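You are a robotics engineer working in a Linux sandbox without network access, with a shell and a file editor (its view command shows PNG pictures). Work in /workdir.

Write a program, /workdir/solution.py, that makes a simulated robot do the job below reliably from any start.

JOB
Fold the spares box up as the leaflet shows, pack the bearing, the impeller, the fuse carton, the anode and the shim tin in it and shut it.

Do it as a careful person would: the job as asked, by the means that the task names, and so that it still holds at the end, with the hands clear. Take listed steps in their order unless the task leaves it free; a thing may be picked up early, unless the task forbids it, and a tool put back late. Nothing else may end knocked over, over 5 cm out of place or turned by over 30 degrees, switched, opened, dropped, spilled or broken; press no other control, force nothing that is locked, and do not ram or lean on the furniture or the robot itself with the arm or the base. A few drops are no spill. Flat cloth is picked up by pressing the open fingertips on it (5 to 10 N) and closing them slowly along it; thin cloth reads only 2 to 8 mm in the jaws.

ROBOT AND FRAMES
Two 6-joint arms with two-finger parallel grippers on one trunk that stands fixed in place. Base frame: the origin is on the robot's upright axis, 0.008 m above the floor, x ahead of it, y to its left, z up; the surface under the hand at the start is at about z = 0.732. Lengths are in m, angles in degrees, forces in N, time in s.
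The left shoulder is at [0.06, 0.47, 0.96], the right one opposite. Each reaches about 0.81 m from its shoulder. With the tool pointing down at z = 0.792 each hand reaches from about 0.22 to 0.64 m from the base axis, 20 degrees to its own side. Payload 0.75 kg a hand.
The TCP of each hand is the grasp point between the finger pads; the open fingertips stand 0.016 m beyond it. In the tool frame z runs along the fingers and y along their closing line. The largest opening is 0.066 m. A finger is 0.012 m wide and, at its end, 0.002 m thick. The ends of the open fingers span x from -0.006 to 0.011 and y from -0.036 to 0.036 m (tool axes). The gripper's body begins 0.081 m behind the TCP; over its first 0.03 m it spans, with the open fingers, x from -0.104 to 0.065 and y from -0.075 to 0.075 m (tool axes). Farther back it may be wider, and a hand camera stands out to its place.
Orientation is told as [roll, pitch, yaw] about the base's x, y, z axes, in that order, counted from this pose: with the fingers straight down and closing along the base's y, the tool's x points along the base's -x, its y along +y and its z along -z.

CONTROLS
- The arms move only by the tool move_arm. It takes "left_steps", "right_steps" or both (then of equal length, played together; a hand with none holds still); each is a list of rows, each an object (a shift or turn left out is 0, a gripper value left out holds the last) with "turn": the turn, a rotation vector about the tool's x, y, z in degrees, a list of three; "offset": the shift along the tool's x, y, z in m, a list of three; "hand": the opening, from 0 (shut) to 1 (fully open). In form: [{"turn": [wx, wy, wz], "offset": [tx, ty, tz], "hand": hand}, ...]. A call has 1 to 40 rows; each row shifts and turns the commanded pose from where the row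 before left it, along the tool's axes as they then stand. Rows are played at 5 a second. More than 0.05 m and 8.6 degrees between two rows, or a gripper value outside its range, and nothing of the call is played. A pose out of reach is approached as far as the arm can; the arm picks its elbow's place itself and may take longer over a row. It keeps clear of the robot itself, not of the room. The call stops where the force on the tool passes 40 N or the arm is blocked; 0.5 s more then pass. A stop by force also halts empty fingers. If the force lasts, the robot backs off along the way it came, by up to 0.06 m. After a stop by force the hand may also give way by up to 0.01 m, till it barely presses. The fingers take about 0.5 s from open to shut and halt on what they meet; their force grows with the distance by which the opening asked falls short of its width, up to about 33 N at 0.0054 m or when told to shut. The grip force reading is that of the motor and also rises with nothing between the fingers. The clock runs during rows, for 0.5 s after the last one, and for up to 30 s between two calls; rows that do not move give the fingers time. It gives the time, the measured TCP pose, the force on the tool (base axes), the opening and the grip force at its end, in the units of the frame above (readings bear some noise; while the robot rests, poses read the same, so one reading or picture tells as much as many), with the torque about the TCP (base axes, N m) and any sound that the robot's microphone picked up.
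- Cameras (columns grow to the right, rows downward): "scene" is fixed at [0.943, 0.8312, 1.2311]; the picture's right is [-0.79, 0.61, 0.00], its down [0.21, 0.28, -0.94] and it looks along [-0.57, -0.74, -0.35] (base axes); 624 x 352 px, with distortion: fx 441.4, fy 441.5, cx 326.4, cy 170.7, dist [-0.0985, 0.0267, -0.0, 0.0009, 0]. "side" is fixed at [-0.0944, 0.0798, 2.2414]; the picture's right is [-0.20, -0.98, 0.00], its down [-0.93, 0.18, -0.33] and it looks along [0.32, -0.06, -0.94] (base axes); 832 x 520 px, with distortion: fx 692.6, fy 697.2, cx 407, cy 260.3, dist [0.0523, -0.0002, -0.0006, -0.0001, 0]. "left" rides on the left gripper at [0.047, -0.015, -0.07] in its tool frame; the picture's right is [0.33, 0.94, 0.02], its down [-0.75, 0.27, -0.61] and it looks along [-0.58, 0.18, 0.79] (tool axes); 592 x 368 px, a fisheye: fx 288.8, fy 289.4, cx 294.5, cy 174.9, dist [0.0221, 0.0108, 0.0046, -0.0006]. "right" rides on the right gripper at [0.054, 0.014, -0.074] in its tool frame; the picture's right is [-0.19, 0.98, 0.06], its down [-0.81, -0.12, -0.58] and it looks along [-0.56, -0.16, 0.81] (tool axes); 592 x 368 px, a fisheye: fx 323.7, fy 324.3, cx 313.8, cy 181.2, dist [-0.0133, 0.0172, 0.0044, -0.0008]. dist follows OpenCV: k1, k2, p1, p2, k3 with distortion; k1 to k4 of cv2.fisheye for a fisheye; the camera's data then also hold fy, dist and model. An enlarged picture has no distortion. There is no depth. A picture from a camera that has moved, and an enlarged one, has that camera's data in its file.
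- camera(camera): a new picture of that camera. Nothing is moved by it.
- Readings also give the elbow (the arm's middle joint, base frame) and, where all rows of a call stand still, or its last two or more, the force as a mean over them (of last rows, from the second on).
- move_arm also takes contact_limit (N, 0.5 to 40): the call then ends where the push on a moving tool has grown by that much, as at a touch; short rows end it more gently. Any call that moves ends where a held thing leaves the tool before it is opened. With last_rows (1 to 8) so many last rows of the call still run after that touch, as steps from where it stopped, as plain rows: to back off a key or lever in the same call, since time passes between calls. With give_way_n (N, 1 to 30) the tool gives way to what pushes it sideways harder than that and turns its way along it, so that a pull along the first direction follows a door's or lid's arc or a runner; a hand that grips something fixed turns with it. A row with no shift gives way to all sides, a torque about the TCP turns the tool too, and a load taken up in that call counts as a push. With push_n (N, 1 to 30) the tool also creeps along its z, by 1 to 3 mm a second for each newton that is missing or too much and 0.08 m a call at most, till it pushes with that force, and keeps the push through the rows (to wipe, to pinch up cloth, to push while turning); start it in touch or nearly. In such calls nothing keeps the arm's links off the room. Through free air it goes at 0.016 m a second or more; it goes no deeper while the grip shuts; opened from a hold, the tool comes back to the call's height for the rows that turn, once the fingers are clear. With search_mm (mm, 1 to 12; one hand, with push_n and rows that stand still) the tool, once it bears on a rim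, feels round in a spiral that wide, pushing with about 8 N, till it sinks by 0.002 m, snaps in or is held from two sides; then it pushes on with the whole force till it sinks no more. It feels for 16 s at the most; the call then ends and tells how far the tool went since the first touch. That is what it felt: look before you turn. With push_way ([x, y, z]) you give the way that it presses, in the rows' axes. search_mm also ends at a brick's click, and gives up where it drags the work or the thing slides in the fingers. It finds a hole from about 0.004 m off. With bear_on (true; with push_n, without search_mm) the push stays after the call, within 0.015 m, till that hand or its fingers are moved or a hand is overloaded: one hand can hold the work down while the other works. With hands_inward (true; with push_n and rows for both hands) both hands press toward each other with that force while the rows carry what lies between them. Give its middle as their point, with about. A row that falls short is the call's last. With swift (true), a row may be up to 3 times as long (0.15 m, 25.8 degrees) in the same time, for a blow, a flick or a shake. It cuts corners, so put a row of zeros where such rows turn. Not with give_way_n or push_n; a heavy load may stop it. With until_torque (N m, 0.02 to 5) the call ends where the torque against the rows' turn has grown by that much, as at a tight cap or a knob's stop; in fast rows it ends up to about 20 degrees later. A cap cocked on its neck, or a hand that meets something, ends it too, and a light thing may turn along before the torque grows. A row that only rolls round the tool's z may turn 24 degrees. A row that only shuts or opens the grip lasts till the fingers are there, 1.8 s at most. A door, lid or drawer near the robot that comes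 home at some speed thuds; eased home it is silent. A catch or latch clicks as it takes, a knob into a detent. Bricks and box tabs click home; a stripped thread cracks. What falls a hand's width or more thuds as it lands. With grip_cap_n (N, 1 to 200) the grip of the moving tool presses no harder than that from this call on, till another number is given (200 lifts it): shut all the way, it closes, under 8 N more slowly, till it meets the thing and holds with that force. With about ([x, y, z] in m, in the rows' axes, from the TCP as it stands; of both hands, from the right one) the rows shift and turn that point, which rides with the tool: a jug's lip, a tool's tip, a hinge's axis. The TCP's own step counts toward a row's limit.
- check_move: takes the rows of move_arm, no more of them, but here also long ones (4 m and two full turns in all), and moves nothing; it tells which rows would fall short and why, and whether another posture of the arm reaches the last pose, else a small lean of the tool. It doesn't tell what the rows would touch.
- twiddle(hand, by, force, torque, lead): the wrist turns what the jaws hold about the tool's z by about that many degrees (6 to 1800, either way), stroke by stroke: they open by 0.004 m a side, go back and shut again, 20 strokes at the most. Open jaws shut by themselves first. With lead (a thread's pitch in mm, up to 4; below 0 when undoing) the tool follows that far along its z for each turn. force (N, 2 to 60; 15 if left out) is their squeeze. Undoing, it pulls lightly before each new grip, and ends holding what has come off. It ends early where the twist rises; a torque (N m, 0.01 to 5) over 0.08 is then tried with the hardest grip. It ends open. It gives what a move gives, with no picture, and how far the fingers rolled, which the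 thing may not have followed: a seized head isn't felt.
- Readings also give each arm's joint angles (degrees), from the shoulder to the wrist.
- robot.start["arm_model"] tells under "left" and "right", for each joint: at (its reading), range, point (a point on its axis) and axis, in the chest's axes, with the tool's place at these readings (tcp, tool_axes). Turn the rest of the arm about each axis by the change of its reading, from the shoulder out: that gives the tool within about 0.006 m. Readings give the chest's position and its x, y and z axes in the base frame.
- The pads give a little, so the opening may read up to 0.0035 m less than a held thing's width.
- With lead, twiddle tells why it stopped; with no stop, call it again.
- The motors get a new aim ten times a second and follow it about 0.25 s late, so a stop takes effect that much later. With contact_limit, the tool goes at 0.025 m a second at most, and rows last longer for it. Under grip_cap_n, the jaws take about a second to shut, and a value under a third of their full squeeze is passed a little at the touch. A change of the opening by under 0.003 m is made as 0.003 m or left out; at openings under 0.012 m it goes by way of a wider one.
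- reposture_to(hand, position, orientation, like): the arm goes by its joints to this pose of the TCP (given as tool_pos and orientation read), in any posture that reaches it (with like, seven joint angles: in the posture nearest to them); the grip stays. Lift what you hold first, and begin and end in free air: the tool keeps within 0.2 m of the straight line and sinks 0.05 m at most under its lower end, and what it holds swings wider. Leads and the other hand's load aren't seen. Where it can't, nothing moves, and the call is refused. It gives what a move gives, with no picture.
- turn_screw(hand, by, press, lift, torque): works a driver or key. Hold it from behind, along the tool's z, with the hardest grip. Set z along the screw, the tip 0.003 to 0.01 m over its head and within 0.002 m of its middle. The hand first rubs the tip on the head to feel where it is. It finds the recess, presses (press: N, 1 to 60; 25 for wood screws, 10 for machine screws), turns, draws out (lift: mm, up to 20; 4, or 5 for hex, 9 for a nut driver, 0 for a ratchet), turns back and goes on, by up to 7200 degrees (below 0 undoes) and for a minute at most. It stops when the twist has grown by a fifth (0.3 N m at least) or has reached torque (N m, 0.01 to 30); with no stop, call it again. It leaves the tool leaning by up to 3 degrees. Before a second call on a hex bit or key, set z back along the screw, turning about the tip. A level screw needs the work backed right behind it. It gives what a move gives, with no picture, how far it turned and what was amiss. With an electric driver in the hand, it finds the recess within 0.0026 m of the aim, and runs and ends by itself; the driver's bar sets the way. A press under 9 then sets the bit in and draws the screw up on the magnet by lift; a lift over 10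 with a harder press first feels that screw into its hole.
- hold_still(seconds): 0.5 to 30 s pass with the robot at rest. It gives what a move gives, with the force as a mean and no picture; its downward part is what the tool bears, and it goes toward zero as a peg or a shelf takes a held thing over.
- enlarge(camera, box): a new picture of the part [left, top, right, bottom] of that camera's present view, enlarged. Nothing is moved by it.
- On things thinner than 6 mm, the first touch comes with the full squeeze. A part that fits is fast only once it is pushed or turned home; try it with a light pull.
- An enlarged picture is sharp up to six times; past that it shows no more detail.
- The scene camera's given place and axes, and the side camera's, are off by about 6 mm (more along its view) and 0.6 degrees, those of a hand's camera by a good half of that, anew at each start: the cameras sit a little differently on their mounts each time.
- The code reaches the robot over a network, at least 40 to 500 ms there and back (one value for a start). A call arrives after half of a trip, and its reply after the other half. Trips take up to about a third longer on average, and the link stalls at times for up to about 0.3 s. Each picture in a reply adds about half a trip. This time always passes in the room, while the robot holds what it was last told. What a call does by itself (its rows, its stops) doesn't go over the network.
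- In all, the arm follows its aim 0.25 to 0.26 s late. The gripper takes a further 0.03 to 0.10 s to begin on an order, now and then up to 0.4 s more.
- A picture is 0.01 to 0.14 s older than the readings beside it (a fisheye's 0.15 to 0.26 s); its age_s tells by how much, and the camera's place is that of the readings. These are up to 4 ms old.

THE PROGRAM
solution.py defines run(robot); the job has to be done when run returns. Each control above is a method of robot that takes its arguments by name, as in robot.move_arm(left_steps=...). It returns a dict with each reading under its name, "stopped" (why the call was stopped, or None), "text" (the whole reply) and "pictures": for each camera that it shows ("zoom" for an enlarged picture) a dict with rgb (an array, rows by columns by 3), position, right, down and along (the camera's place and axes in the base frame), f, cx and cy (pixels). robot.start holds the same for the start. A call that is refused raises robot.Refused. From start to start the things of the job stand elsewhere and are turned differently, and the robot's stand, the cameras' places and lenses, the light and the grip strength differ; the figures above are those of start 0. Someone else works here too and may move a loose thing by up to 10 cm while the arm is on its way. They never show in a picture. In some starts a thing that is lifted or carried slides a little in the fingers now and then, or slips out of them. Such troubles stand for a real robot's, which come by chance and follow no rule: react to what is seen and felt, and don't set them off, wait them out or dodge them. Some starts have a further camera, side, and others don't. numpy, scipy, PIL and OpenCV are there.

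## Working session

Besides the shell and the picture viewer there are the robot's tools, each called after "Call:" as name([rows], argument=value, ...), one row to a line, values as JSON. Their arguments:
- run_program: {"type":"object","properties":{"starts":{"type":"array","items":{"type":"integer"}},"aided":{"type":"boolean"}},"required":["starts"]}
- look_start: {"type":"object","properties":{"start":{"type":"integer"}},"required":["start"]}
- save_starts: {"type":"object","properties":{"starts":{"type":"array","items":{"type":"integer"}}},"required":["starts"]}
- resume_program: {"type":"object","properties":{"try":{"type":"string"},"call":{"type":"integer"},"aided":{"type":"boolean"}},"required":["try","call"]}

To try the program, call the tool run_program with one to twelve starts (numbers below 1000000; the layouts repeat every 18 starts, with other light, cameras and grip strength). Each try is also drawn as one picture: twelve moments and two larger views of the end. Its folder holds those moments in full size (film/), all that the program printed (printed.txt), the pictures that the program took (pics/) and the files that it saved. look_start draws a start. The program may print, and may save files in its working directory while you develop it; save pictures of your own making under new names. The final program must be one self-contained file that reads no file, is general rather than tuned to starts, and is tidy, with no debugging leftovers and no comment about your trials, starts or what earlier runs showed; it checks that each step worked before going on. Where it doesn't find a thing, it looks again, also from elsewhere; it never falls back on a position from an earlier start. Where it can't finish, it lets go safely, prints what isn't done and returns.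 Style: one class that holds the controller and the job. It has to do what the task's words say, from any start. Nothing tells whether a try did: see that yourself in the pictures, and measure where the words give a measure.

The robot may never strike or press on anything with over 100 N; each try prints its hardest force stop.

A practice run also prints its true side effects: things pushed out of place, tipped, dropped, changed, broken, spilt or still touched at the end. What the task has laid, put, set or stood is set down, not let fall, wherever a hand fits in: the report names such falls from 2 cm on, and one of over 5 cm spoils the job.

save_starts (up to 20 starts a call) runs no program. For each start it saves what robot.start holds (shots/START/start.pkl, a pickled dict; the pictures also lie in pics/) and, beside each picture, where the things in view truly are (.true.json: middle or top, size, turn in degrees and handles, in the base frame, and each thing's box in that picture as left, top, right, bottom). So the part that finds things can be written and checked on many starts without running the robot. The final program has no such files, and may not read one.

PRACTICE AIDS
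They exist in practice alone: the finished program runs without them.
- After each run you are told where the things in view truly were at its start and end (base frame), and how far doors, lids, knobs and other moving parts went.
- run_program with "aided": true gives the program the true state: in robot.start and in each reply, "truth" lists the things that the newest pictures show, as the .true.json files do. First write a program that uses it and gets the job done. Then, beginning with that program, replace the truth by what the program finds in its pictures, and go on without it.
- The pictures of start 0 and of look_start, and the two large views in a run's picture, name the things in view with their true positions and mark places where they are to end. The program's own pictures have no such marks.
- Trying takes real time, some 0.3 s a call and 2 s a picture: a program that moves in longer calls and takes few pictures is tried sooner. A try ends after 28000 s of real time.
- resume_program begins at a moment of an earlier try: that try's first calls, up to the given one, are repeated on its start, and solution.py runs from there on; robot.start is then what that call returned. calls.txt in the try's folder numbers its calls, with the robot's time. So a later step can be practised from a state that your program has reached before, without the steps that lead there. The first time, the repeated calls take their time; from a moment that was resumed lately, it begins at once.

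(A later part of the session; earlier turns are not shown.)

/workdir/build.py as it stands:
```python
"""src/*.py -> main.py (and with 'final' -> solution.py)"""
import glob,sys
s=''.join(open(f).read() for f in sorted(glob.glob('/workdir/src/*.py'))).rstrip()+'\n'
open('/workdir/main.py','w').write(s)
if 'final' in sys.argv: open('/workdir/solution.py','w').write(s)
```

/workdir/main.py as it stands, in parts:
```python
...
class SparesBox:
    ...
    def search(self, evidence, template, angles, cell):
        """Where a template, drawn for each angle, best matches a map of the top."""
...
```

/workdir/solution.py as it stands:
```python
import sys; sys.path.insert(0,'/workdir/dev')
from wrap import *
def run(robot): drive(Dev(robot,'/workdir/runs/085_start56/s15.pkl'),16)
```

Call:
resume_program(try="085_start56", call=535, aided=true)

```text
start 56: the program ran to its end; ended at 1738 s after 103 calls; force stops 0; side effects: none; picture: runs/091_start56/film.png
truly, at the start (base frame, m): spares box middle [0.464, -0.074, 0.75], turned 30.0 degrees; bearing middle [0.558, 0.352, 0.758], turned 147.0 degrees; spares box inside top [0.463, -0.072, 0.751], turned 30.0 degrees; impeller middle [0.29, 0.448, 0.759], turned 40.0 degrees; fuse carton middle [0.607, -0.324, 0.758], turned -31.0 degrees; anode middle [0.777, -0.229, 0.758], turned -60.0 degrees; shim tin middle [0.742, -0.372, 0.758], turned 136.0 degrees; spares box lid middle [0.361, 0.106, 0.75], turned to 0.0 degrees (shut 90.0, open 0.0); spares box lid flap middle [0.313, 0.19, 0.75], turned to 0.0 degrees (shut 90.0, open 0.0); spares box left lid wing middle [0.263, 0.054, 0.75], turned to 0.0 degrees (shut 90.0, open 0.0); spares box right lid wing middle [0.456, 0.164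, 0.75], turned to 0.0 degrees (shut 90.0, open 0.0); spares box back wall middle [0.411, 0.018, 0.75], turned to -0.0 degrees (shut 90.0, open 0.0); spares box left back ear middle [0.306, -0.042, 0.75], turned to 0.0 degrees (shut 90.0, open 0.0); spares box right back ear middle [0.517, 0.078, 0.75], turned to 0.0 degrees (shut 90.0, open 0.0); spares box left side middle [0.358, -0.134, 0.75], turned to 0.0 degrees (shut 90.0, open 0.0); spares box right side middle [0.569, -0.014, 0.75], turned to 0.0 degrees (shut 90.0, open 0.0)
truly, at the end (base frame, m): spares box middle [0.437, -0.051, 0.75], turned 27.0 degrees; bearing middle [0.384, -0.043, 0.761], turned 45.0 degrees; spares box inside top [0.436, -0.05, 0.751], turned 27.0 degrees; impeller middle [0.469, -0.002, 0.762], turned -123.0 degrees; fuse carton middle [0.403, -0.1, 0.761], turned -108.0 degrees; anode middle [0.435, -0.05, 0.761], turned -64.0 degrees; shim tin middle [0.497, -0.055, 0.761], turned 145.0 degrees; spares box wall top middle [0.472, -0.122, 0.799], turned to 84.5 degrees (shut 90.0, open 0.0); spares box left side middle [0.35, -0.095, 0.774], turned to 89.2 degrees (shut 90.0, open 0.0); spares box left lid wing middle [0.353, -0.089, 0.78], turned to 91.5 degrees (shut 90.0, open 0.0); spares box front wall middle [0.474, -0.124, 0.774], turned to 89.4 degrees (shut 90.0, open 0.0); spares box inner wall middle [0.47, -0.118, 0.775], turned to 94.6 degrees (shut 90.0, open 0.0); spares box lid flap middle [0.468, -0.114, 0.778], turned to 87.0 degrees (shut 90.0, open 0.0); spares box lid middle [0.434, -0.045, 0.798], turned to 92.6 degrees (shut 90.0, open 0.0)
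truly, parts that move: spares box lid turns from 90 (shut) to 0 (open) degrees: 0 at the start, -0.6 to 92.6 on the way, 92.6 at the end; spares box lid flap turns from 90 (shut) to 0 (open) degrees: 0 at the start, 0 to 99.9 on the way, 87 at the end; spares box left lid wing turns from 90 (shut) to 0 (open) degrees: 0 at the start, 0 to 92.2 on the way, 91.5 at the end; spares box right lid wing turns from 90 (shut) to 0 (open) degrees: 0 at the start, 0 to 92.1 on the way, 91.4 at the end; spares box back wall turns from 90 (shut) to 0 (open) degrees: -0 at the start, -0 to 90.7 on the way, 87.4 at the end; spares box left back ear turns from 90 (shut) to 0 (open) degrees: 0 at the start, 0 to 95.7 on the way, 89.5 at the end; spares box right back ear turns from 90 (shut) to 0 (open) degrees: 0 at the start, 0 to 95.7 on the way, 89.5 at the end; spares box left side turns from 90 (shut) to 0 (open) degrees: 0 at the start, 0 to 89.2 on the way, 89.2 at the end
DONE
```

```bash
cd /workdir && grep -A4 "seat_tabs/hold" runs/091_start56/log.txt runs/085_start56/log.txt | grep -v "view/" | cut -c18-150; grep -h "wt[0-9]" runs/085_start56/log.txt | tail -12 | cut -c1-150; for d in runs/085*; do echo $d; grep -A3 "seat_tabs/hold" $d/log.txt | grep "press" | cut -c1-100 | tail -2; done
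```

```text
log.txt:593 r seat_tabs/hold [ -1 -76  52] w66 N0 P0  @4,3,-1,0
log.txt-594 r hold/press [ -1 -76  49] w65 N0 P28  @4,3,-1,0
log.txt-595 r seat_tabs/rise [  0 -75 112] w66 N0 P-1  @4,3,-1,0

log.txt:301 r seat_tabs/hold [  2 -76  53] w66 N0 P-6  @2,2,-1,1
log.txt-302 r hold/press [  2 -75  49] w65 N0 P20 wt89 iw90 @2,2,-1,1
log.txt-303 r hold/press [  2 -75  49] w65 N0 P30  @2,2,-1,1
log.txt-304 r seat_tabs/rise [  1 -76 110] w66 N0 P-2  @2,2,-1,1
262 r raise_front_wall [   0 -116   78] w39 N0 P0 iw12 wt13 fw61 @2,3,-1,1
263 r raise_front_wall [   2 -186  111] w39 N0 P-1 iw10 wt10 fw41 @2,3,-1,1
276 r lock_front_wall/roll_front_wall [-85 -92  63] w66 N0 P0 iw11 wt12 fw85 @0,3,-1,0
277 r lock_front_wall/roll_front_wall [-83 -51  48] w66 N0 P2 nfe98 ns81 iw37 wt43 fw92 ffe115 @0,3,-1,0
278 r lock_front_wall/roll_front_wall [-78 -41  37] w43 N7 P4 nfe102 ns92 wt64 ffe100 @1,4,-1,0
279 r lock_front_wall/roll_front_wall [-53 -65  21] w40 N3 P2 nfe89 iw46 wt85 fw87 ns88 ffe89 @2,1,-1,1
280 r roll_front_wall/latch_tabs [-52 -72  16] w31 N2 P3 nfe92 iw56 fw90 wt96 ns90 ffe92 @2,2,-1,1
281 r roll_front_wall/latch_tabs [-51 -75  17] w21 N22 P4 iw86 wt79 @3,3,-1,0
282 r roll_front_wall/latch_tabs [-51 -78  17] w9 N26 P4 nfe90 iw111 wt69 ffe90 @3,3,-1,0
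285 r latch_tabs/rock_wall [-50 -79  13] w9 N5 P4 iw101 wt80 @3,3,-1,0 heard: click, click
302 r hold/press [  2 -75  49] w65 N0 P20 wt89 iw90 @2,2,-1,1
353 l raise_back_wall [  2 262 106] w2 N27 P2 fl6 iw94 wt86 l10 @3,-3,14,1 tilt6
runs/085_start100
580 r hold/press [  0 -79  48] w66 N0 P22 wt87 iw92 @3,1,-2,0
581 r hold/press [  0 -78  48] w66 N0 P27 wt90 iw89 @3,1,-2,0
runs/085_start104
280 r hold/press [ -2 -74  50] w66 N0 P26 wt84 iw95 @4,0,-3,1
589 r hold/press [ -2 -77  49] w65 N0 P27 wt89 iw90 @2,0,-3,0
runs/085_start111
624 r hold/press [ -2 -75  48] w66 N0 P22 wt90 iw89 @1,-1,-2,0
625 r hold/press [ -2 -75  48] w66 N0 P29  @1,-1,-2,0
runs/085_start139
539 r hold/press [ -2 -77  50] w65 N0 P26 wt88 iw92 @1,-6,-3,0
540 r hold/press [ -2 -76  49] w65 N0 P27 wt89 iw90 @1,-6,-3,0
runs/085_start145
310 r hold/press [  0 -76  49] w65 N0 P29  @-4,6,-4,0
581 r hold/press [ -2 -76  49] w66 N0 P26 wt89 iw90 @-4,6,-4,1
runs/085_start54
707 r hold/press [ -2 -78  49] w65 N0 P24 wt87 @4,5,-2,1
708 r hold/press [ -2 -78  48] w65 N0 P26 wt90 iw89 @4,5,-2,1
runs/085_start56
302 r hold/press [  2 -75  49] w65 N0 P20 wt89 iw90 @2,2,-1,1
303 r hold/press [  2 -75  49] w65 N0 P30  @2,2,-1,1
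runs/085_start57
607 r hold/press [ -3 -77  49] w65 N0 P24 wt87 iw92 @0,0,-2,0
608 r hold/press [ -2 -77  49] w65 N0 P27 wt89 iw90 @0,0,-2,0
```

```bash
cd /workdir && grep -h "nW[0-9]" runs/085_start54/log.txt | cut -c1-150; for d in runs/07[0-6]* runs/08[35]*; do [ -f $d/log.txt ] && echo -n "$(grep -v LOOK $d/log.txt | grep -o ' nW[0-9]*' | tail -1)$(grep -v LOOK $d/log.txt | grep -o ' fW[0-9]*' | tail -1);"; done; python3 build.py final; python3 -m pyflakes solution.py 2>&1 | head; awk 'length>130' solution.py | wc -l
```

```text
545 l fold_wing [-110  207  116] w2 N27 P2 nW48 @3,8,-2,1
546 l fold_wing/grip [-111  208  117] w22 N0 P6 nW40 @3,8,-2,1
553 LOOK q0.95 2s [1 2 0] bw38/37 l-3/-1 nW40/40
556 l fold_wing [-63 211  99] w8 N6 P2 nW172 @1,5,-2,0
558 l fold_wing/grip [-63 212  99] w16 N1 P4 nW160 fl-10 @1,5,-2,0
559 l fold_wing [-63 201 115] w66 N0 P4 nW101 fl-13 @1,5,-2,0
567 LOOK q0.91 1s [3 1 1] bw37/36 l-1/-0 nW100/101
 nW94 fW92; nW101 fW98; nW93 fW92; nW92 fW92;; nW93 fW96; nW94 fW94; nW94 fW94; nW93 fW93;; nW94 fW94; nW94 fW96; nW94 fW95; nW93 fW94; nW95 fW96; nW94 fW94; nW92 fW94; nW96 fW94; nW94 fW94; nW95 fW93; nW94 fW95; nW95 fW92; nW96 fW96; nW94 fW96; nW95 fW94; nW93 fW93;; nW94 fW93;; nW92 fW94; nW94 fW101; nW fW91;; nW94 fW95; nW97 fW96; nW94 fW95; nW93 fW95; nW93 fW95; nW95 fW94; nW101 fW94; nW92 fW92; nW93 fW93;
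python3.13: No module named pyflakes
1
```

```bash
cd /workdir && python3 - <<'EOF'
import glob,re
R=[]
for f in sorted(glob.glob('runs/07[0-6]*/log.txt')+glob.glob('runs/08[35]*/log.txt')):
    L=[l for l in open(f).read().split('\n') if re.match(r'\d+ l ',l)]
    for i,l in enumerate(L):
        if 'fold_wing/grip' in l and re.search(r' w1[4-8] ',l) and 'fold_wing/grip' in L[i-1]:
            rest=[m for k in L[i:i+4] for m in re.findall(r' ([nf]W\d+)',k)]
            if rest: R.append((int(rest[-1][2:]),rest[-1][0],f[5:-8].replace('_start','/'),re.search(r'w\d+ N\d+',L[i-1])[0],re.search(r'w\d+ N\d+',L[i-2])[0],re.search(r'\[(.*?)\]',L[i-1])[1].split()[0]))
R.sort()
for r in R[:12]+R[-14:]: print(*r)
EOF
sed -n '/^555 /,/^560 /p' runs/085_start54/log.txt | cut -c1-120
```

```text
92 f 070/10 w5 N31 w5 N30 71
92 f 070/12 w7 N25 w7 N25 64
92 f 070/13 w5 N30 w5 N30 71
92 f 072/53 w6 N25 w7 N24 68
92 f 085/56 w7 N20 w7 N20 64
92 n 070/13 w6 N24 w6 N24 -65
92 n 072/44 w6 N23 w6 N23 -65
92 n 083/126 w6 N26 w6 N26 -66
92 n 085/56 w6 N27 w6 N26 -68
93 f 072/51 w5 N33 w6 N10 71
93 f 076/111 w5 N30 w6 N18 66
93 f 076/55 w6 N26 w6 N26 66
95 n 085/145 w7 N28 w7 N16 -62
96 f 070/21 w6 N33 w6 N20 65
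96 f 072/37 w5 N33 w6 N13 71
96 f 072/42 w6 N30 w6 N30 66
96 f 076/100 w7 N17 w7 N16 66
96 f 076/104 w6 N26 w6 N16 68
96 f 085/100 w6 N25 w6 N25 66
96 n 072/45 w7 N28 w7 N28 -64
96 n 076/100 w7 N19 w7 N20 -65
97 n 085/100 w6 N27 w6 N27 -66
98 f 070/11 w5 N29 w6 N17 68
101 f 083/144 w4 N12 w4 N12 78
101 n 070/11 w7 N5 w8 N5 -64
101 n 085/54 w8 N6 w8 N6 -63
555 l fold_wing [-138  215   97] w24 N0 P6  @1,5,-2,0
556 l fold_wing [-63 211  99] w8 N6 P2 nW172 @1,5,-2,0
557 l fold_wing/grip [-63 211  99] w8 N6 P2  @1,5,-2,0
558 l fold_wing/grip [-63 212  99] w16 N1 P4 nW160 fl-10 @1,5,-2,0
559 l fold_wing [-63 201 115] w66 N0 P4 nW101 fl-13 @1,5,-2,0
560 l fold_wing [-62 281 172] w66 N0 P1  @1,5,-2,0
```

```bash
cd /workdir && python3 - <<'EOF'
import glob,re,numpy as np
R=[]
for f in sorted(glob.glob('runs/06[6-9]*/log.txt')+glob.glob('runs/07[0-6]*/log.txt')+glob.glob('runs/08[35]*/log.txt')):
  for h in 'lr':
    L=[l for l in open(f).read().split('\n') if re.match(r'\d+ %s '%h,l)]
    for i,l in enumerate(L):
      for key,pat in (('fold_wing/grip',r' [nf]W(\d+)'),('fold_ear/grip',r' [nf][fb]e(\d+)')):
        if key in l and re.search(r' w1[3-8] ',l) and key in L[i-1]:
            rest=[m for k in L[i:i+3] for m in re.findall(pat,k)]
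            if rest: R.append((key=='fold_wing/grip',int(rest[-1]),*map(int,re.search(r'w(\d+) N(\d+)',L[i-1]).groups())))
R=np.array(R)
for k in (1,0):
    for a,b in ((0,10),(10,15),(15,20),(20,25),(25,30),(30,50)):
        r=R[(R[:,0]==k)&(R[:,3]>=a)&(R[:,3]<b)&(R[:,1]>80),1]
        if len(r): print(k,a,b,len(r),np.percentile(r,[0,50,100]))
EOF
```

```text
1 0 10 2 [101. 101. 101.]
1 10 15 1 [101. 101. 101.]
1 15 20 8 [81.  93.5 96. ]
1 20 25 19 [81. 94. 97.]
1 25 30 41 [81. 94. 98.]
1 30 50 25 [92. 94. 96.]
0 10 15 50 [ 95. 102. 103.]
0 15 20 60 [ 95.  100.5 103. ]
0 20 25 54 [ 95.  97. 100.]
0 25 30 52 [ 94.  96. 100.]
0 30 50 2 [96. 97. 98.]
```

Call:
run_program(starts=[300,301,302,303,304,305,306,307,308,309,310,311])

```text
start 300: the program ran to its end; ended at 1787 s after 591 calls; force stops 0; side effects: none; picture: runs/092_start300/film.png
truly, at the start (base frame, m): spares box middle [0.375, -0.067, 0.738], turned 35.0 degrees; bearing middle [0.269, 0.279, 0.747], turned 174.0 degrees; spares box inside top [0.374, -0.065, 0.74], turned 35.0 degrees; impeller middle [0.691, -0.23, 0.747], turned -138.0 degrees; fuse carton middle [0.577, -0.217, 0.747], turned 177.0 degrees; anode middle [0.439, 0.371, 0.746], turned -158.0 degrees; shim tin middle [0.531, -0.34, 0.747], turned -15.0 degrees; spares box right lid wing middle [0.344, 0.169, 0.738], turned to 0.0 degrees (shut 90.0, open 0.0); spares box right back ear middle [0.413, 0.089, 0.738], turned to 0.0 degrees (shut 90.0, open 0.0); spares box inner wall middle [0.468, -0.199, 0.738], turned to -0.0 degrees (shut 90.0, open 0.0); spares box left front ear middle [0.337, -0.224, 0.738], turned to -0.0 degrees (shut 90.0, open 0.0); spares box lid middle [0.255, 0.103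, 0.738], turned to 0.0 degrees (shut 90.0, open 0.0); spares box wall top middle [0.452, -0.177, 0.738], turned to -0.0 degrees (shut 90.0, open 0.0); spares box front wall middle [0.436, -0.154, 0.738], turned to -0.0 degrees (shut 90.0, open 0.0); spares box back wall middle [0.314, 0.02, 0.738], turned to -0.0 degrees (shut 90.0, open 0.0); spares box right side middle [0.474, 0.003, 0.738], turned to 0.0 degrees (shut 90.0, open 0.0)
truly, at the end (base frame, m): spares box middle [0.416, -0.081, 0.738], turned 6.0 degrees; bearing middle [0.365, -0.05, 0.75], turned -86.0 degrees; spares box inside top [0.416, -0.079, 0.74], turned 6.0 degrees; impeller middle [0.416, -0.08, 0.75], turned -39.0 degrees; fuse carton middle [0.367, -0.12, 0.75], turned 50.0 degrees; anode middle [0.461, -0.047, 0.749], turned 95.0 degrees; shim tin middle [0.468, -0.108, 0.75], turned -41.0 degrees; spares box left front ear middle [0.357, -0.165, 0.763], turned to 89.6 degrees (shut 90.0, open 0.0); spares box wall top middle [0.424, -0.159, 0.787], turned to 89.4 degrees (shut 90.0, open 0.0); spares box front wall middle [0.424, -0.162, 0.763], turned to 89.4 degrees (shut 90.0, open 0.0); spares box inner wall middle [0.424, -0.155, 0.763], turned to 89.7 degrees (shut 90.0, open 0.0); spares box lid flap middle [0.423, -0.15, 0.764], turned to 86.0 degrees (shut 90.0, open 0.0); spares box left side middle [0.32, -0.09, 0.763], turned to 89.4 degrees (shut 90.0, open 0.0); spares box right front ear middle [0.491, -0.152, 0.762], turned to 89.6 degrees (shut 90.0, open 0.0); spares box left lid wing middle [0.325, -0.085, 0.767], turned to 93.2 degrees (shut 90.0, open 0.0); spares box lid middle [0.415, -0.074, 0.786], turned to 93.7 degrees (shut 90.0, open 0.0)
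truly, parts that move: spares box right lid wing turns from 90 (shut) to 0 (open) degrees: 0 at the start, 0 to 172 on the way, 93.1 at the end; spares box right back ear turns from 90 (shut) to 0 (open) degrees: 0 at the start, -10.6 to 172 on the way, 89.5 at the end; spares box inner wall turns from 90 (shut) to 0 (open) degrees: -0 at the start, -1.1 to 110.3 on the way, 89.7 at the end; spares box left front ear turns from 90 (shut) to 0 (open) degrees: -0 at the start, -29.9 to 172 on the way, 89.6 at the end; spares box lid turns from 90 (shut) to 0 (open) degrees: 0 at the start, -1.6 to 93.7 on the way, 93.7 at the end; spares box wall top turns from 90 (shut) to 0 (open) degrees: -0 at the start, -0 to 97.6 on the way, 89.4 at the end; spares box front wall turns from 90 (shut) to 0 (open) degrees: -0 at the start, -0.1 to 91.3 on the way, 89.4 at the end; spares box back wall turns from 90 (shut) to 0 (open) degrees: -0 at the start, -0.1 to 90.9 on the way, 87.5 at the end
The box is packed and shut.

start 301: the program ran to its end; ended at 1700 s after 623 calls; force stops 1, the hardest at 40 N; side effects: none; picture: runs/092_start301/film.png
truly, at the start (base frame, m): spares box middle [0.388, -0.189, 0.745], turned -4.0 degrees; bearing middle [0.538, -0.44, 0.753], turned -27.0 degrees; spares box inside top [0.388, -0.188, 0.746], turned -4.0 degrees; impeller middle [0.658, 0.22, 0.754], turned -86.0 degrees; fuse carton middle [0.41, -0.539, 0.753], turned -35.0 degrees; anode middle [0.701, -0.474, 0.753], turned -44.0 degrees; shim tin middle [0.553, 0.212, 0.753], turned 143.0 degrees; spares box lid middle [0.401, 0.017, 0.745], turned to 0.0 degrees (shut 90.0, open 0.0); spares box left lid wing middle [0.291, 0.028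, 0.745], turned to 0.0 degrees (shut 90.0, open 0.0); spares box lid flap middle [0.407, 0.114, 0.745], turned to 0.0 degrees (shut 90.0, open 0.0); spares box back wall middle [0.394, -0.083, 0.745], turned to -0.0 degrees (shut 90.0, open 0.0); spares box left back ear middle [0.274, -0.076, 0.745], turned to 0.0 degrees (shut 90.0, open 0.0); spares box inner wall middle [0.377, -0.351, 0.745], turned to -0.0 degrees (shut 90.0, open 0.0); spares box right lid wing middle [0.512, 0.013, 0.745], turned to 0.0 degrees (shut 90.0, open 0.0); spares box wall top middle [0.379, -0.323, 0.745], turned to -0.0 degrees (shut 90.0, open 0.0); spares box front wall middle [0.381, -0.295, 0.745], turned to -0.0 degrees (shut 90.0, open 0.0)
truly, at the end (base frame, m): spares box middle [0.378, -0.106, 0.745], turned 2.0 degrees; bearing middle [0.333, -0.142, 0.756], turned -13.0 degrees; spares box inside top [0.378, -0.104, 0.746], turned 2.0 degrees; impeller middle [0.327, -0.083, 0.757], turned 153.0 degrees; fuse carton middle [0.432, -0.142, 0.756], turned -41.0 degrees; anode middle [0.376, -0.11, 0.756], turned -164.0 degrees; shim tin middle [0.428, -0.077, 0.756], turned -163.0 degrees; spares box wall top middle [0.381, -0.185, 0.794], turned to 90.5 degrees (shut 90.0, open 0.0); spares box left front ear middle [0.314, -0.187, 0.769], turned to 89.6 degrees (shut 90.0, open 0.0); spares box lid flap middle [0.38, -0.176, 0.787], turned to 90.3 degrees (shut 90.0, open 0.0); spares box front wall middle [0.381, -0.188, 0.769], turned to 89.4 degrees (shut 90.0, open 0.0); spares box inner wall middle [0.381, -0.181, 0.769], turned to 88.7 degrees (shut 90.0, open 0.0); spares box right front ear middle [0.448, -0.182, 0.769], turned to 89.6 degrees (shut 90.0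, open 0.0); spares box left lid wing middle [0.286, -0.107, 0.782], turned to 92.1 degrees (shut 90.0, open 0.0); spares box lid middle [0.377, -0.098, 0.8], turned to 88.0 degrees (shut 90.0, open 0.0); spares box left side middle [0.282, -0.11, 0.769], turned to 90.7 degrees (shut 90.0, open 0.0)
truly, parts that move: spares box lid turns from 90 (shut) to 0 (open) degrees: 0 at the start, -2.7 to 88.4 on the way, 88 at the end; spares box left lid wing turns from 90 (shut) to 0 (open) degrees: 0 at the start, 0 to 172 on the way, 92.1 at the end; spares box lid flap turns from 90 (shut) to 0 (open) degrees: 0 at the start, -41 to 103.8 on the way, 90.3 at the end; spares box back wall turns from 90 (shut) to 0 (open) degrees: -0 at the start, -0 to 90.7 on the way, 87 at the end; spares box left back ear turns from 90 (shut) to 0 (open) degrees: 0 at the start, -25.9 to 172 on the way, 89.4 at the end; spares box inner wall turns from 90 (shut) to 0 (open) degrees: -0 at the start, -1.2 to 111 on the way, 88.7 at the end; spares box right lid wing turns from 90 (shut) to 0 (open) degrees: 0 at the start, 0 to 172 on the way, 93.8 at the end; spares box wall top turns from 90 (shut) to 0 (open) degrees: -0 at the start, -0 to 97.5 on the way, 90.5 at the end
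Trouble: stopped in row 16 (left hand): the force on the tool passed its limit at 40 N (the readings are from after the stop); the commanded pose is now the measured one
The box is packed and shut.

start 302: the program ran to its end; ended at 1955 s after 633 calls; force stops 0; side effects: none; picture: runs/092_start302/film.png
truly, at the start (base frame, m): spares box middle [0.351, -0.215, 0.746], turned 31.0 degrees; bearing middle [0.356, 0.142, 0.755], turned 124.0 degrees; spares box inside top [0.35, -0.213, 0.747], turned 31.0 degrees; impeller middle [0.533, -0.561, 0.755], turned 11.0 degrees; fuse carton middle [0.428, -0.506, 0.754], turned -129.0 degrees; anode middle [0.505, -0.468, 0.754], turned -39.0 degrees; shim tin middle [0.299, 0.193, 0.755], turned -72.0 degrees; spares box lid middle [0.245, -0.037, 0.746], turned to -0.0 degrees (shut 90.0, open 0.0); spares box right lid wing middle [0.339, 0.023, 0.746], turned to 0.0 degrees (shut 90.0, open 0.0); spares box lid flap middle [0.196, 0.046, 0.746], turned to 0.0 degrees (shut 90.0, open 0.0); spares box back wall middle [0.297, -0.123, 0.746], turned to -0.0 degrees (shut 90.0, open 0.0); spares box right back ear middle [0.401, -0.062, 0.746], turned to 0.0 degrees (shut 90.0, open 0.0); spares box left lid wing middle [0.148, -0.091, 0.746], turned to 0.0 degrees (shut 90.0, open 0.0); spares box left front ear middle [0.302, -0.369, 0.746], turned to -0.0 degrees (shut 90.0, open 0.0); spares box inner wall middle [0.433, -0.354, 0.746], turned to -0.0 degrees (shut 90.0, open 0.0); spares box wall top middle [0.419, -0.33, 0.746], turned to -0.0 degrees (shut 90.0, open 0.0)
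truly, at the end (base frame, m): spares box middle [0.34, -0.124, 0.746], turned 3.0 degrees; bearing middle [0.289, -0.091, 0.758], turned 177.0 degrees; spares box inside top [0.34, -0.122, 0.747], turned 3.0 degrees; impeller middle [0.29, -0.159, 0.758], turned 78.0 degrees; fuse carton middle [0.388, -0.153, 0.757], turned -41.0 degrees; anode middle [0.335, -0.127, 0.757], turned 17.0 degrees; shim tin middle [0.385, -0.091, 0.758], turned 92.0 degrees; spares box wall top middle [0.344, -0.203, 0.795], turned to 89.4 degrees (shut 90.0, open 0.0); spares box left front ear middle [0.277, -0.206, 0.771], turned to 89.6 degrees (shut 90.0, open 0.0); spares box front wall middle [0.345, -0.206, 0.771], turned to 89.4 degrees (shut 90.0, open 0.0); spares box lid flap middle [0.344, -0.194, 0.775], turned to 87.2 degrees (shut 90.0, open 0.0); spares box inner wall middle [0.344, -0.199, 0.771], turned to 89.7 degrees (shut 90.0, open 0.0); spares box lid middle [0.34, -0.117, 0.795], turned to 92.4 degrees (shut 90.0, open 0.0); spares box left lid wing middle [0.25, -0.125, 0.776], turned to 96.2 degrees (shut 90.0, open 0.0); spares box left side middle [0.244, -0.129, 0.771], turned to 89.2 degrees (shut 90.0, open 0.0); spares box right lid wing middle [0.43, -0.115, 0.776], turned to 96.6 degrees (shut 90.0, open 0.0)
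truly, parts that move: spares box lid turns from 90 (shut) to 0 (open) degrees: -0 at the start, -1.7 to 92.4 on the way, 92.4 at the end; spares box right lid wing turns from 90 (shut) to 0 (open) degrees: 0 at the start, 0 to 172 on the way, 96.6 at the end; spares box lid flap turns from 90 (shut) to 0 (open) degrees: 0 at the start, -41.1 to 108.9 on the way, 87.2 at the end; spares box back wall turns from 90 (shut) to 0 (open) degrees: -0 at the start, -0.1 to 90.8 on the way, 87.4 at the end; spares box right back ear turns from 90 (shut) to 0 (open) degrees: 0 at the start, -8.6 to 172 on the way, 89.4 at the end; spares box left lid wing turns from 90 (shut) to 0 (open) degrees: 0 at the start, 0 to 172 on the way, 96.2 at the end; spares box left front ear turns from 90 (shut) to 0 (open) degrees: -0 at the start, -59 to 172 on the way, 89.6 at the end; spares box inner wall turns from 90 (shut) to 0 (open) degrees: -0 at the start, -1.2 to 111 on the way, 89.7 at the end
Trouble: the right hand does not reach
The box is packed and shut.

start 303: the program ran to its end; ended at 1727 s after 596 calls; force stops 1, the hardest at 40 N; side effects: none; picture: runs/092_start303/film.png
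truly, at the start (base frame, m): spares box middle [0.429, -0.098, 0.745], turned 5.0 degrees; bearing middle [0.593, 0.247, 0.753], turned -52.0 degrees; spares box inside top [0.429, -0.096, 0.746], turned 5.0 degrees; impeller middle [0.462, -0.418, 0.754], turned -2.0 degrees; fuse carton middle [0.596, -0.444, 0.753], turned 59.0 degrees; anode middle [0.417, 0.316, 0.753], turned -91.0 degrees; shim tin middle [0.769, -0.365, 0.753], turned 4.0 degrees; spares box left back ear middle [0.299, -0.003, 0.745], turned to 0.0 degrees (shut 90.0, open 0.0); spares box inner wall middle [0.443, -0.259, 0.745], turned to -0.0 degrees (shut 90.0, open 0.0); spares box left lid wing middle [0.3, 0.102, 0.745], turned to 0.0 degrees (shut 90.0, open 0.0); spares box wall top middle [0.441, -0.232, 0.745], turned to -0.0 degrees (shut 90.0, open 0.0); spares box front wall middle [0.439, -0.204, 0.745], turned to -0.0 degrees (shut 90.0, open 0.0); spares box left front ear middle [0.318, -0.216, 0.745], turned to -0.0 degrees (shut 90.0, open 0.0); spares box back wall middle [0.42, 0.008, 0.745], turned to -0.0 degrees (shut 90.0, open 0.0); spares box lid middle [0.411, 0.108, 0.745], turned to 0.0 degrees (shut 90.0, open 0.0); spares box left side middle [0.308, -0.109, 0.745], turned to 0.0 degrees (shut 90.0, open 0.0)
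truly, at the end (base frame, m): spares box middle [0.404, -0.084, 0.745], turned 5.0 degrees; bearing middle [0.353, -0.053, 0.756], turned -8.0 degrees; spares box inside top [0.404, -0.082, 0.746], turned 5.0 degrees; impeller middle [0.357, -0.12, 0.757], turned 19.0 degrees; fuse carton middle [0.46, -0.113, 0.756], turned 142.0 degrees; anode middle [0.451, -0.051, 0.756], turned 113.0 degrees; spares box left front ear middle [0.344, -0.168, 0.769], turned to 89.6 degrees (shut 90.0, open 0.0); spares box wall top middle [0.411, -0.162, 0.794], turned to 88.9 degrees (shut 90.0, open 0.0); spares box front wall middle [0.411, -0.166, 0.769], turned to 89.4 degrees (shut 90.0, open 0.0); spares box inner wall middle [0.411, -0.159, 0.77], turned to 90.3 degrees (shut 90.0, open 0.0); spares box lid flap middle [0.41, -0.154, 0.773], turned to 86.8 degrees (shut 90.0, open 0.0); spares box right front ear middle [0.478, -0.156, 0.769], turned to 89.6 degrees (shut 90.0, open 0.0); spares box left side middle [0.308, -0.093, 0.769], turned to 89.7 degrees (shut 90.0, open 0.0); spares box left lid wing middle [0.313, -0.088, 0.774], turned to 94.0 degrees (shut 90.0, open 0.0); spares box lid middle [0.403, -0.077, 0.793], turned to 92.8 degrees (shut 90.0, open 0.0)
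truly, parts that move: spares box left back ear turns from 90 (shut) to 0 (open) degrees: 0 at the start, -38.4 to 172 on the way, 89.4 at the end; spares box inner wall turns from 90 (shut) to 0 (open) degrees: -0 at the start, -0.1 to 110.7 on the way, 90.3 at the end; spares box left lid wing turns from 90 (shut) to 0 (open) degrees: 0 at the start, 0 to 172 on the way, 94 at the end; spares box wall top turns from 90 (shut) to 0 (open) degrees: -0 at the start, -0 to 97 on the way, 88.9 at the end; spares box front wall turns from 90 (shut) to 0 (open) degrees: -0 at the start, -0.1 to 91.4 on the way, 89.4 at the end; spares box left front ear turns from 90 (shut) to 0 (open) degrees: -0 at the start, -38.5 to 172 on the way, 89.6 at the end; spares box back wall turns from 90 (shut) to 0 (open) degrees: -0 at the start, -0 to 90.9 on the way, 87.5 at the end; spares box lid turns from 90 (shut) to 0 (open) degrees: 0 at the start, -3 to 92.8 on the way, 92.8 at the end
Trouble: stopped in row 4 (right hand): the force on the tool passed its limit at 40 N (the readings are from after the stop); the commanded pose is now the measured one
The box is packed and shut.

start 304: the program ran to its end; ended at 1709 s after 592 calls; force stops 0; side effects: none; picture: runs/092_start304/film.png
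truly, at the start (base frame, m): spares box middle [0.354, -0.115, 0.746], turned 5.0 degrees; bearing middle [0.54, 0.195, 0.755], turned -22.0 degrees; spares box inside top [0.354, -0.114, 0.748], turned 5.0 degrees; impeller middle [0.467, 0.23, 0.755], turned -46.0 degrees; fuse carton middle [0.499, -0.383, 0.755], turned 74.0 degrees; anode middle [0.281, -0.393, 0.754], turned 18.0 degrees; shim tin middle [0.639, -0.432, 0.755], turned 173.0 degrees; spares box back wall middle [0.345, -0.01, 0.746], turned to -0.0 degrees (shut 90.0, open 0.0); spares box left back ear middle [0.224, -0.021, 0.746], turned to 0.0 degrees (shut 90.0, open 0.0); spares box lid middle [0.336, 0.091, 0.746], turned to 0.0 degrees (shut 90.0, open 0.0); spares box left lid wing middle [0.225, 0.084, 0.746], turned to 0.0 degrees (shut 90.0, open 0.0); spares box left side middle [0.233, -0.126, 0.746], turned to 0.0 degrees (shut 90.0, open 0.0); spares box inner wall middle [0.369, -0.276, 0.746], turned to -0.0 degrees (shut 90.0, open 0.0); spares box wall top middle [0.366, -0.249, 0.746], turned to -0.0 degrees (shut 90.0, open 0.0); spares box right back ear middle [0.465, 0.001, 0.746], turned to 0.0 degrees (shut 90.0, open 0.0); spares box front wall middle [0.364, -0.221, 0.746], turned to -0.0 degrees (shut 90.0, open 0.0)
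truly, at the end (base frame, m): spares box middle [0.371, -0.111, 0.746], turned 1.0 degrees; bearing middle [0.32, -0.075, 0.758], turned -55.0 degrees; spares box inside top [0.371, -0.109, 0.748], turned 1.0 degrees; impeller middle [0.373, -0.113, 0.758], turned 29.0 degrees; fuse carton middle [0.321, -0.143, 0.758], turned 59.0 degrees; anode middle [0.42, -0.145, 0.757], turned -74.0 degrees; shim tin middle [0.418, -0.076, 0.758], turned -87.0 degrees; spares box wall top middle [0.373, -0.189, 0.795], turned to 89.4 degrees (shut 90.0, open 0.0); spares box left front ear middle [0.306, -0.191, 0.771], turned to 89.6 degrees (shut 90.0, open 0.0); spares box front wall middle [0.373, -0.193, 0.771], turned to 89.4 degrees (shut 90.0, open 0.0); spares box inner wall middle [0.373, -0.186, 0.771], turned to 89.7 degrees (shut 90.0, open 0.0); spares box lid flap middle [0.373, -0.181, 0.774], turned to 86.8 degrees (shut 90.0, open 0.0); spares box lid middle [0.371, -0.104, 0.795], turned to 92.9 degrees (shut 90.0, open 0.0); spares box left lid wing middle [0.281, -0.109, 0.776], turned to 94.0 degrees (shut 90.0, open 0.0); spares box left side middle [0.274, -0.113, 0.771], turned to 89.3 degrees (shut 90.0, open 0.0); spares box right lid wing middle [0.461, -0.105, 0.776], turned to 96.1 degrees (shut 90.0, open 0.0)
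truly, parts that move: spares box back wall turns from 90 (shut) to 0 (open) degrees: -0 at the start, -0.1 to 90.9 on the way, 87.5 at the end; spares box left back ear turns from 90 (shut) to 0 (open) degrees: 0 at the start, -46.5 to 172 on the way, 89.4 at the end; spares box lid turns from 90 (shut) to 0 (open) degrees: 0 at the start, -1.7 to 92.9 on the way, 92.9 at the end; spares box left lid wing turns from 90 (shut) to 0 (open) degrees: 0 at the start, 0 to 172 on the way, 94 at the end; spares box left side turns from 90 (shut) to 0 (open) degrees: 0 at the start, 0 to 151.7 on the way, 89.3 at the end; spares box inner wall turns from 90 (shut) to 0 (open) degrees: -0 at the start, -1.3 to 111.2 on the way, 89.7 at the end; spares box wall top turns from 90 (shut) to 0 (open) degrees: -0 at the start, -0 to 97.5 on the way, 89.4 at the end; spares box right back ear turns from 90 (shut) to 0 (open) degrees: 0 at the start, -8.7 to 172 on the way, 89.7 at the end
The box is packed and shut.

start 305: the program ran to its end; ended at 1817 s after 604 calls; force stops 0; side effects: none; picture: runs/092_start305/film.png
truly, at the start (base frame, m): spares box middle [0.376, -0.005, 0.734], turned 34.0 degrees; bearing middle [0.573, -0.204, 0.743], turned -115.0 degrees; spares box inside top [0.375, -0.004, 0.736], turned 34.0 degrees; impeller middle [0.519, -0.247, 0.743], turned 106.0 degrees; fuse carton middle [0.298, 0.371, 0.743], turned 139.0 degrees; anode middle [0.687, -0.178, 0.742], turned 86.0 degrees; shim tin middle [0.43, 0.346, 0.743], turned 0.0 degrees; spares box back wall middle [0.316, 0.083, 0.734], turned to -0.0 degrees (shut 90.0, open 0.0); spares box lid middle [0.259, 0.166, 0.734], turned to 0.0 degrees (shut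 90.0, open 0.0); spares box right back ear middle [0.416, 0.15, 0.734], turned to 0.0 degrees (shut 90.0, open 0.0); spares box right lid wing middle [0.349, 0.231, 0.734], turned to 0.0 degrees (shut 90.0, open 0.0); spares box lid flap middle [0.205, 0.246, 0.734], turned to 0.0 degrees (shut 90.0, open 0.0); leaflet middle [0.607, 0.132, 0.866], turned -58.0 degrees; spares box left lid wing middle [0.166, 0.106, 0.734], turned to 0.0 degrees (shut 90.0, open 0.0); spares box right side middle [0.476, 0.063, 0.734], turned to 0.0 degrees (shut 90.0, open 0.0); spares box left back ear middle [0.216, 0.014, 0.734], turned to 0.0 degrees (shut 90.0, open 0.0)
truly, at the end (base frame, m): spares box middle [0.399, -0.032, 0.734], turned 1.0 degrees; bearing middle [0.346, -0.066, 0.746], turned 65.0 degrees; spares box inside top [0.399, -0.03, 0.736], turned 1.0 degrees; impeller middle [0.346, -0.001, 0.746], turned 46.0 degrees; fuse carton middle [0.45, -0.001, 0.746], turned -58.0 degrees; anode middle [0.398, -0.026, 0.745], turned 176.0 degrees; shim tin middle [0.45, -0.067, 0.746], turned 44.0 degrees; spares box wall top middle [0.401, -0.11, 0.783], turned to 89.1 degrees (shut 90.0, open 0.0); spares box left front ear middle [0.333, -0.112, 0.759], turned to 89.6 degrees (shut 90.0, open 0.0); spares box front wall middle [0.401, -0.113, 0.759], turned to 89.4 degrees (shut 90.0, open 0.0); spares box inner wall middle [0.4, -0.106, 0.759], turned to 90.1 degrees (shut 90.0, open 0.0); spares box lid flap middle [0.4, -0.102, 0.763], turned to 87.1 degrees (shut 90.0, open 0.0); spares box right front ear middle [0.467, -0.108, 0.758], turned to 89.6 degrees (shut 90.0, open 0.0); spares box left back ear middle [0.328, 0.045, 0.759], turned to 89.4 degrees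 (shut 90.0, open 0.0); spares box back wall middle [0.397, 0.051, 0.759], turned to 87.4 degrees (shut 90.0, open 0.0)
truly, parts that move: spares box back wall turns from 90 (shut) to 0 (open) degrees: -0 at the start, -0.1 to 90.8 on the way, 87.4 at the end; spares box lid turns from 90 (shut) to 0 (open) degrees: 0 at the start, -2.9 to 92.5 on the way, 92.5 at the end; spares box right back ear turns from 90 (shut) to 0 (open) degrees: 0 at the start, -11.3 to 172 on the way, 89.5 at the end; spares box right lid wing turns from 90 (shut) to 0 (open) degrees: 0 at the start, 0 to 172 on the way, 94.3 at the end; spares box lid flap turns from 90 (shut) to 0 (open) degrees: 0 at the start, -43.1 to 109 on the way, 87.1 at the end; spares box left lid wing turns from 90 (shut) to 0 (open) degrees: 0 at the start, -0.1 to 172 on the way, 94.8 at the end; spares box right side turns from 90 (shut) to 0 (open) degrees: 0 at the start, 0 to 140 on the way, 90.8 at the end; spares box left back ear turns from 90 (shut) to 0 (open) degrees: 0 at the start, -28 to 172 on the way, 89.4 at the end
The box is packed and shut.

start 306: the program ran to its end; ended at 1895 s after 680 calls; force stops 0; side effects: none; picture: runs/092_start306/film.png
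truly, at the start (base frame, m): spares box middle [0.324, -0.24, 0.733], turned 0.0 degrees; bearing middle [0.648, 0.09, 0.742], turned 98.0 degrees; spares box inside top [0.324, -0.239, 0.734], turned 0.0 degrees; impeller middle [0.565, -0.542, 0.742], turned -150.0 degrees; fuse carton middle [0.34, -0.56, 0.741], turned -85.0 degrees; anode middle [0.478, -0.434, 0.741], turned 122.0 degrees; shim tin middle [0.453, 0.301, 0.742], turned -106.0 degrees; spares box inner wall middle [0.325, -0.402, 0.733], turned to -0.0 degrees (shut 90.0, open 0.0); spares box wall top middle [0.325, -0.375, 0.733], turned to -0.0 degrees (shut 90.0, open 0.0); spares box left front ear middle [0.204, -0.349, 0.733], turned to -0.0 degrees (shut 90.0, open 0.0); spares box front wall middle [0.325, -0.347, 0.733], turned to -0.0 degrees (shut 90.0, open 0.0); spares box left side middle [0.203, -0.241, 0.733], turned to 0.0 degrees (shut 90.0, open 0.0); spares box right front ear middle [0.446, -0.347, 0.733], turned to -0.0 degrees (shut 90.0, open 0.0); spares box right side middle [0.445, -0.24, 0.733], turned to 0.0 degrees (shut 90.0, open 0.0); spares box left back ear middle [0.202, -0.136, 0.733], turned to 0.0 degrees (shut 90.0, open 0.0); spares box back wall middle [0.323, -0.134, 0.733], turned to -0.0 degrees (shut 90.0, open 0.0)
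truly, at the end (base frame, m): spares box middle [0.399, -0.055, 0.733], turned 3.0 degrees; bearing middle [0.45, -0.015, 0.745], turned 148.0 degrees; spares box inside top [0.399, -0.053, 0.734], turned 3.0 degrees; impeller middle [0.351, -0.09, 0.745], turned -163.0 degrees; fuse carton middle [0.345, -0.019, 0.744], turned 153.0 degrees; anode middle [0.4, -0.054, 0.744], turned 168.0 degrees; shim tin middle [0.454, -0.09, 0.745], turned 7.0 degrees; spares box wall top middle [0.403, -0.133, 0.782], turned to 89.0 degrees (shut 90.0, open 0.0); spares box left front ear middle [0.337, -0.137, 0.757], turned to 89.6 degrees (shut 90.0, open 0.0); spares box front wall middle [0.404, -0.137, 0.758], turned to 89.4 degrees (shut 90.0, open 0.0); spares box lid flap middle [0.403, -0.125, 0.763], turned to 87.3 degrees (shut 90.0, open 0.0); spares box inner wall middle [0.403, -0.13, 0.758], turned to 90.2 degrees (shut 90.0, open 0.0); spares box right front ear middle [0.471, -0.13, 0.758], turned to 89.6 degrees (shut 90.0, open 0.0); leaflet middle [0.607, -0.191, 0.864], turned -97.0 degrees; spares box left lid wing middle [0.308, -0.056, 0.764], turned to 93.1 degrees (shut 90.0, open 0.0); spares box left side middle [0.303, -0.06, 0.758], turned to 90.7 degrees (shut 90.0, open 0.0)
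truly, parts that move: spares box inner wall turns from 90 (shut) to 0 (open) degrees: -0 at the start, -0 to 110.5 on the way, 90.2 at the end; spares box wall top turns from 90 (shut) to 0 (open) degrees: -0 at the start, -0 to 96.9 on the way, 89 at the end; spares box left front ear turns from 90 (shut) to 0 (open) degrees: -0 at the start, -19.4 to 172 on the way, 89.6 at the end; spares box front wall turns from 90 (shut) to 0 (open) degrees: -0 at the start, -0.1 to 91.3 on the way, 89.4 at the end; spares box left side turns from 90 (shut) to 0 (open) degrees: 0 at the start, 0 to 143.4 on the way, 90.7 at the end; spares box right front ear turns from 90 (shut) to 0 (open) degrees: -0 at the start, -8.6 to 172 on the way, 89.6 at the end; spares box right side turns from 90 (shut) to 0 (open) degrees: 0 at the start, 0 to 138.8 on the way, 89.9 at the end; spares box left back ear turns from 90 (shut) to 0 (open) degrees: 0 at the start, -19.4 to 172 on the way, 89.5 at the end
Trouble: the far wing has not stayed in
Trouble: the far wing has not stayed in
The box is packed and shut.

start 307: the program ran to its end; ended at 1956 s after 624 calls; force stops 0; side effects: none; picture: runs/092_start307/film.png
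truly, at the start (base frame, m): spares box middle [0.423, -0.094, 0.745], turned 26.0 degrees; bearing middle [0.55, -0.305, 0.754], turned -23.0 degrees; spares box inside top [0.422, -0.092, 0.747], turned 26.0 degrees; impeller middle [0.7, -0.312, 0.754], turned 121.0 degrees; fuse carton middle [0.514, 0.24, 0.754], turned -125.0 degrees; anode middle [0.668, 0.259, 0.753], turned 123.0 degrees; shim tin middle [0.586, -0.397, 0.754], turned -52.0 degrees; spares box lid middle [0.333, 0.093, 0.745], turned to -0.0 degrees (shut 90.0, open 0.0); spares box back wall middle [0.377, 0.002, 0.745], turned to -0.0 degrees (shut 90.0, open 0.0); spares box lid flap middle [0.291, 0.18, 0.745], turned to 0.0 degrees (shut 90.0, open 0.0); spares box right lid wing middle [0.431, 0.144, 0.745], turned to 0.0 degrees (shut 90.0, open 0.0); spares box left lid wing middle [0.232, 0.047, 0.745], turned to 0.0 degrees (shut 90.0, open 0.0); spares box right back ear middle [0.486, 0.054, 0.745], turned to 0.0 degrees (shut 90.0, open 0.0); spares box left back ear middle [0.268, -0.051, 0.745], turned to 0.0 degrees (shut 90.0, open 0.0); spares box left front ear middle [0.361, -0.243, 0.745], turned to -0.0 degrees (shut 90.0, open 0.0); spares box left side middle [0.314, -0.147, 0.745], turned to 0.0 degrees (shut 90.0, open 0.0)
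truly, at the end (base frame, m): spares box middle [0.376, -0.025, 0.745], turned 9.0 degrees; bearing middle [0.332, -0.067, 0.757], turned -20.0 degrees; spares box inside top [0.376, -0.023, 0.747], turned 9.0 degrees; impeller middle [0.319, 0.001, 0.757], turned -124.0 degrees; fuse carton middle [0.418, 0.019, 0.757], turned -110.0 degrees; anode middle [0.375, -0.028, 0.756], turned -171.0 degrees; shim tin middle [0.429, -0.05, 0.757], turned -36.0 degrees; spares box left front ear middle [0.322, -0.113, 0.77], turned to 89.6 degrees (shut 90.0, open 0.0); spares box wall top middle [0.388, -0.103, 0.795], turned to 89.1 degrees (shut 90.0, open 0.0); spares box front wall middle [0.389, -0.106, 0.77], turned to 89.4 degrees (shut 90.0, open 0.0); spares box inner wall middle [0.388, -0.099, 0.771], turned to 90.0 degrees (shut 90.0, open 0.0); spares box lid flap middle [0.387, -0.095, 0.774], turned to 87.0 degrees (shut 90.0, open 0.0); spares box back wall middle [0.363, 0.056, 0.77], turned to 87.5 degrees (shut 90.0, open 0.0); spares box left side middle [0.281, -0.041, 0.77], turned to 90.1 degrees (shut 90.0, open 0.0); spares box left lid wing middle [0.288, -0.035, 0.776], turned to 101.0 degrees (shut 90.0, open 0.0); spares box left back ear middle [0.295, 0.041, 0.77], turned to 89.4 degrees (shut 90.0, open 0.0)
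truly, parts that move: spares box lid turns from 90 (shut) to 0 (open) degrees: -0 at the start, -1.6 to 92.7 on the way, 92.7 at the end; spares box back wall turns from 90 (shut) to 0 (open) degrees: -0 at the start, -0.3 to 91 on the way, 87.5 at the end; spares box lid flap turns from 90 (shut) to 0 (open) degrees: 0 at the start, -18.6 to 106.3 on the way, 87 at the end; spares box right lid wing turns from 90 (shut) to 0 (open) degrees: 0 at the start, 0 to 172 on the way, 94 at the end; spares box left lid wing turns from 90 (shut) to 0 (open) degrees: 0 at the start, 0 to 172 on the way, 101 at the end; spares box right back ear turns from 90 (shut) to 0 (open) degrees: 0 at the start, -8.6 to 172 on the way, 89.4 at the end; spares box left back ear turns from 90 (shut) to 0 (open) degrees: 0 at the start, -27.9 to 172 on the way, 89.4 at the end; spares box left front ear turns from 90 (shut) to 0 (open) degrees: -0 at the start, -27.9 to 172 on the way, 89.6 at the end
The box is packed and shut.

start 308: the program ran to its end; ended at 1667 s after 619 calls; force stops 0; side effects: none; picture: runs/092_start308/film.png
truly, at the start (base frame, m): spares box middle [0.464, -0.074, 0.747], turned 30.0 degrees; bearing middle [0.558, 0.352, 0.756], turned 147.0 degrees; spares box inside top [0.463, -0.072, 0.749], turned 30.0 degrees; impeller middle [0.29, 0.448, 0.756], turned 40.0 degrees; fuse carton middle [0.607, -0.324, 0.756], turned -31.0 degrees; anode middle [0.777, -0.229, 0.755], turned -60.0 degrees; shim tin middle [0.742, -0.372, 0.756], turned 136.0 degrees; spares box left lid wing middle [0.263, 0.054, 0.747], turned to 0.0 degrees (shut 90.0, open 0.0); spares box lid middle [0.361, 0.106, 0.747], turned to 0.0 degrees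 (shut 90.0, open 0.0); spares box lid flap middle [0.313, 0.19, 0.747], turned to 0.0 degrees (shut 90.0, open 0.0); spares box left back ear middle [0.306, -0.042, 0.747], turned to 0.0 degrees (shut 90.0, open 0.0); spares box back wall middle [0.411, 0.018, 0.747], turned to -0.0 degrees (shut 90.0, open 0.0); spares box right lid wing middle [0.456, 0.164, 0.747], turned to 0.0 degrees (shut 90.0, open 0.0); spares box left side middle [0.358, -0.134, 0.747], turned to 0.0 degrees (shut 90.0, open 0.0); spares box right back ear middle [0.517, 0.078, 0.747], turned to 0.0 degrees (shut 90.0, open 0.0); spares box right side middle [0.569, -0.014, 0.747], turned to 0.0 degrees (shut 90.0, open 0.0)
truly, at the end (base frame, m): spares box middle [0.444, -0.058, 0.747], turned 25.0 degrees; bearing middle [0.383, -0.049, 0.759], turned 165.0 degrees; spares box inside top [0.444, -0.057, 0.749], turned 25.0 degrees; impeller middle [0.446, -0.06, 0.759], turned -126.0 degrees; fuse carton middle [0.413, -0.109, 0.759], turned -96.0 degrees; anode middle [0.501, -0.064, 0.758], turned 55.0 degrees; shim tin middle [0.474, -0.005, 0.759], turned -127.0 degrees; spares box left front ear middle [0.416, -0.158, 0.772], turned to 89.6 degrees (shut 90.0, open 0.0); spares box wall top middle [0.478, -0.129, 0.797], turned to 89.3 degrees (shut 90.0, open 0.0); spares box left side middle [0.357, -0.099, 0.772], turned to 89.2 degrees (shut 90.0, open 0.0); spares box left lid wing middle [0.36, -0.093, 0.777], turned to 91.4 degrees (shut 90.0, open 0.0); spares box front wall middle [0.479, -0.132, 0.772], turned to 89.4 degrees (shut 90.0, open 0.0); spares box lid flap middle [0.474, -0.122, 0.776], turned to 86.9 degrees (shut 90.0, open 0.0); spares box inner wall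 middle [0.476, -0.126, 0.773], turned to 89.9 degrees (shut 90.0, open 0.0); spares box lid middle [0.441, -0.052, 0.796], turned to 92.7 degrees (shut 90.0, open 0.0)
truly, parts that move: spares box left lid wing turns from 90 (shut) to 0 (open) degrees: 0 at the start, 0 to 172 on the way, 91.4 at the end; spares box lid turns from 90 (shut) to 0 (open) degrees: 0 at the start, -2.7 to 92.7 on the way, 92.7 at the end; spares box lid flap turns from 90 (shut) to 0 (open) degrees: 0 at the start, -42.3 to 99.7 on the way, 86.9 at the end; spares box left back ear turns from 90 (shut) to 0 (open) degrees: 0 at the start, -26.6 to 172 on the way, 89.4 at the end; spares box back wall turns from 90 (shut) to 0 (open) degrees: -0 at the start, -0.4 to 90.8 on the way, 87.4 at the end; spares box right lid wing turns from 90 (shut) to 0 (open) degrees: 0 at the start, 0 to 172 on the way, 93.7 at the end; spares box left side turns from 90 (shut) to 0 (open) degrees: 0 at the start, 0 to 146.1 on the way, 89.2 at the end; spares box right back ear turns from 90 (shut) to 0 (open) degrees: 0 at the start, -7.8 to 172 on the way, 89.4 at the end
The box is packed and shut.

start 309: the program ran to its end; ended at 1876 s after 628 calls; force stops 0; side effects: none; picture: runs/092_start309/film.png
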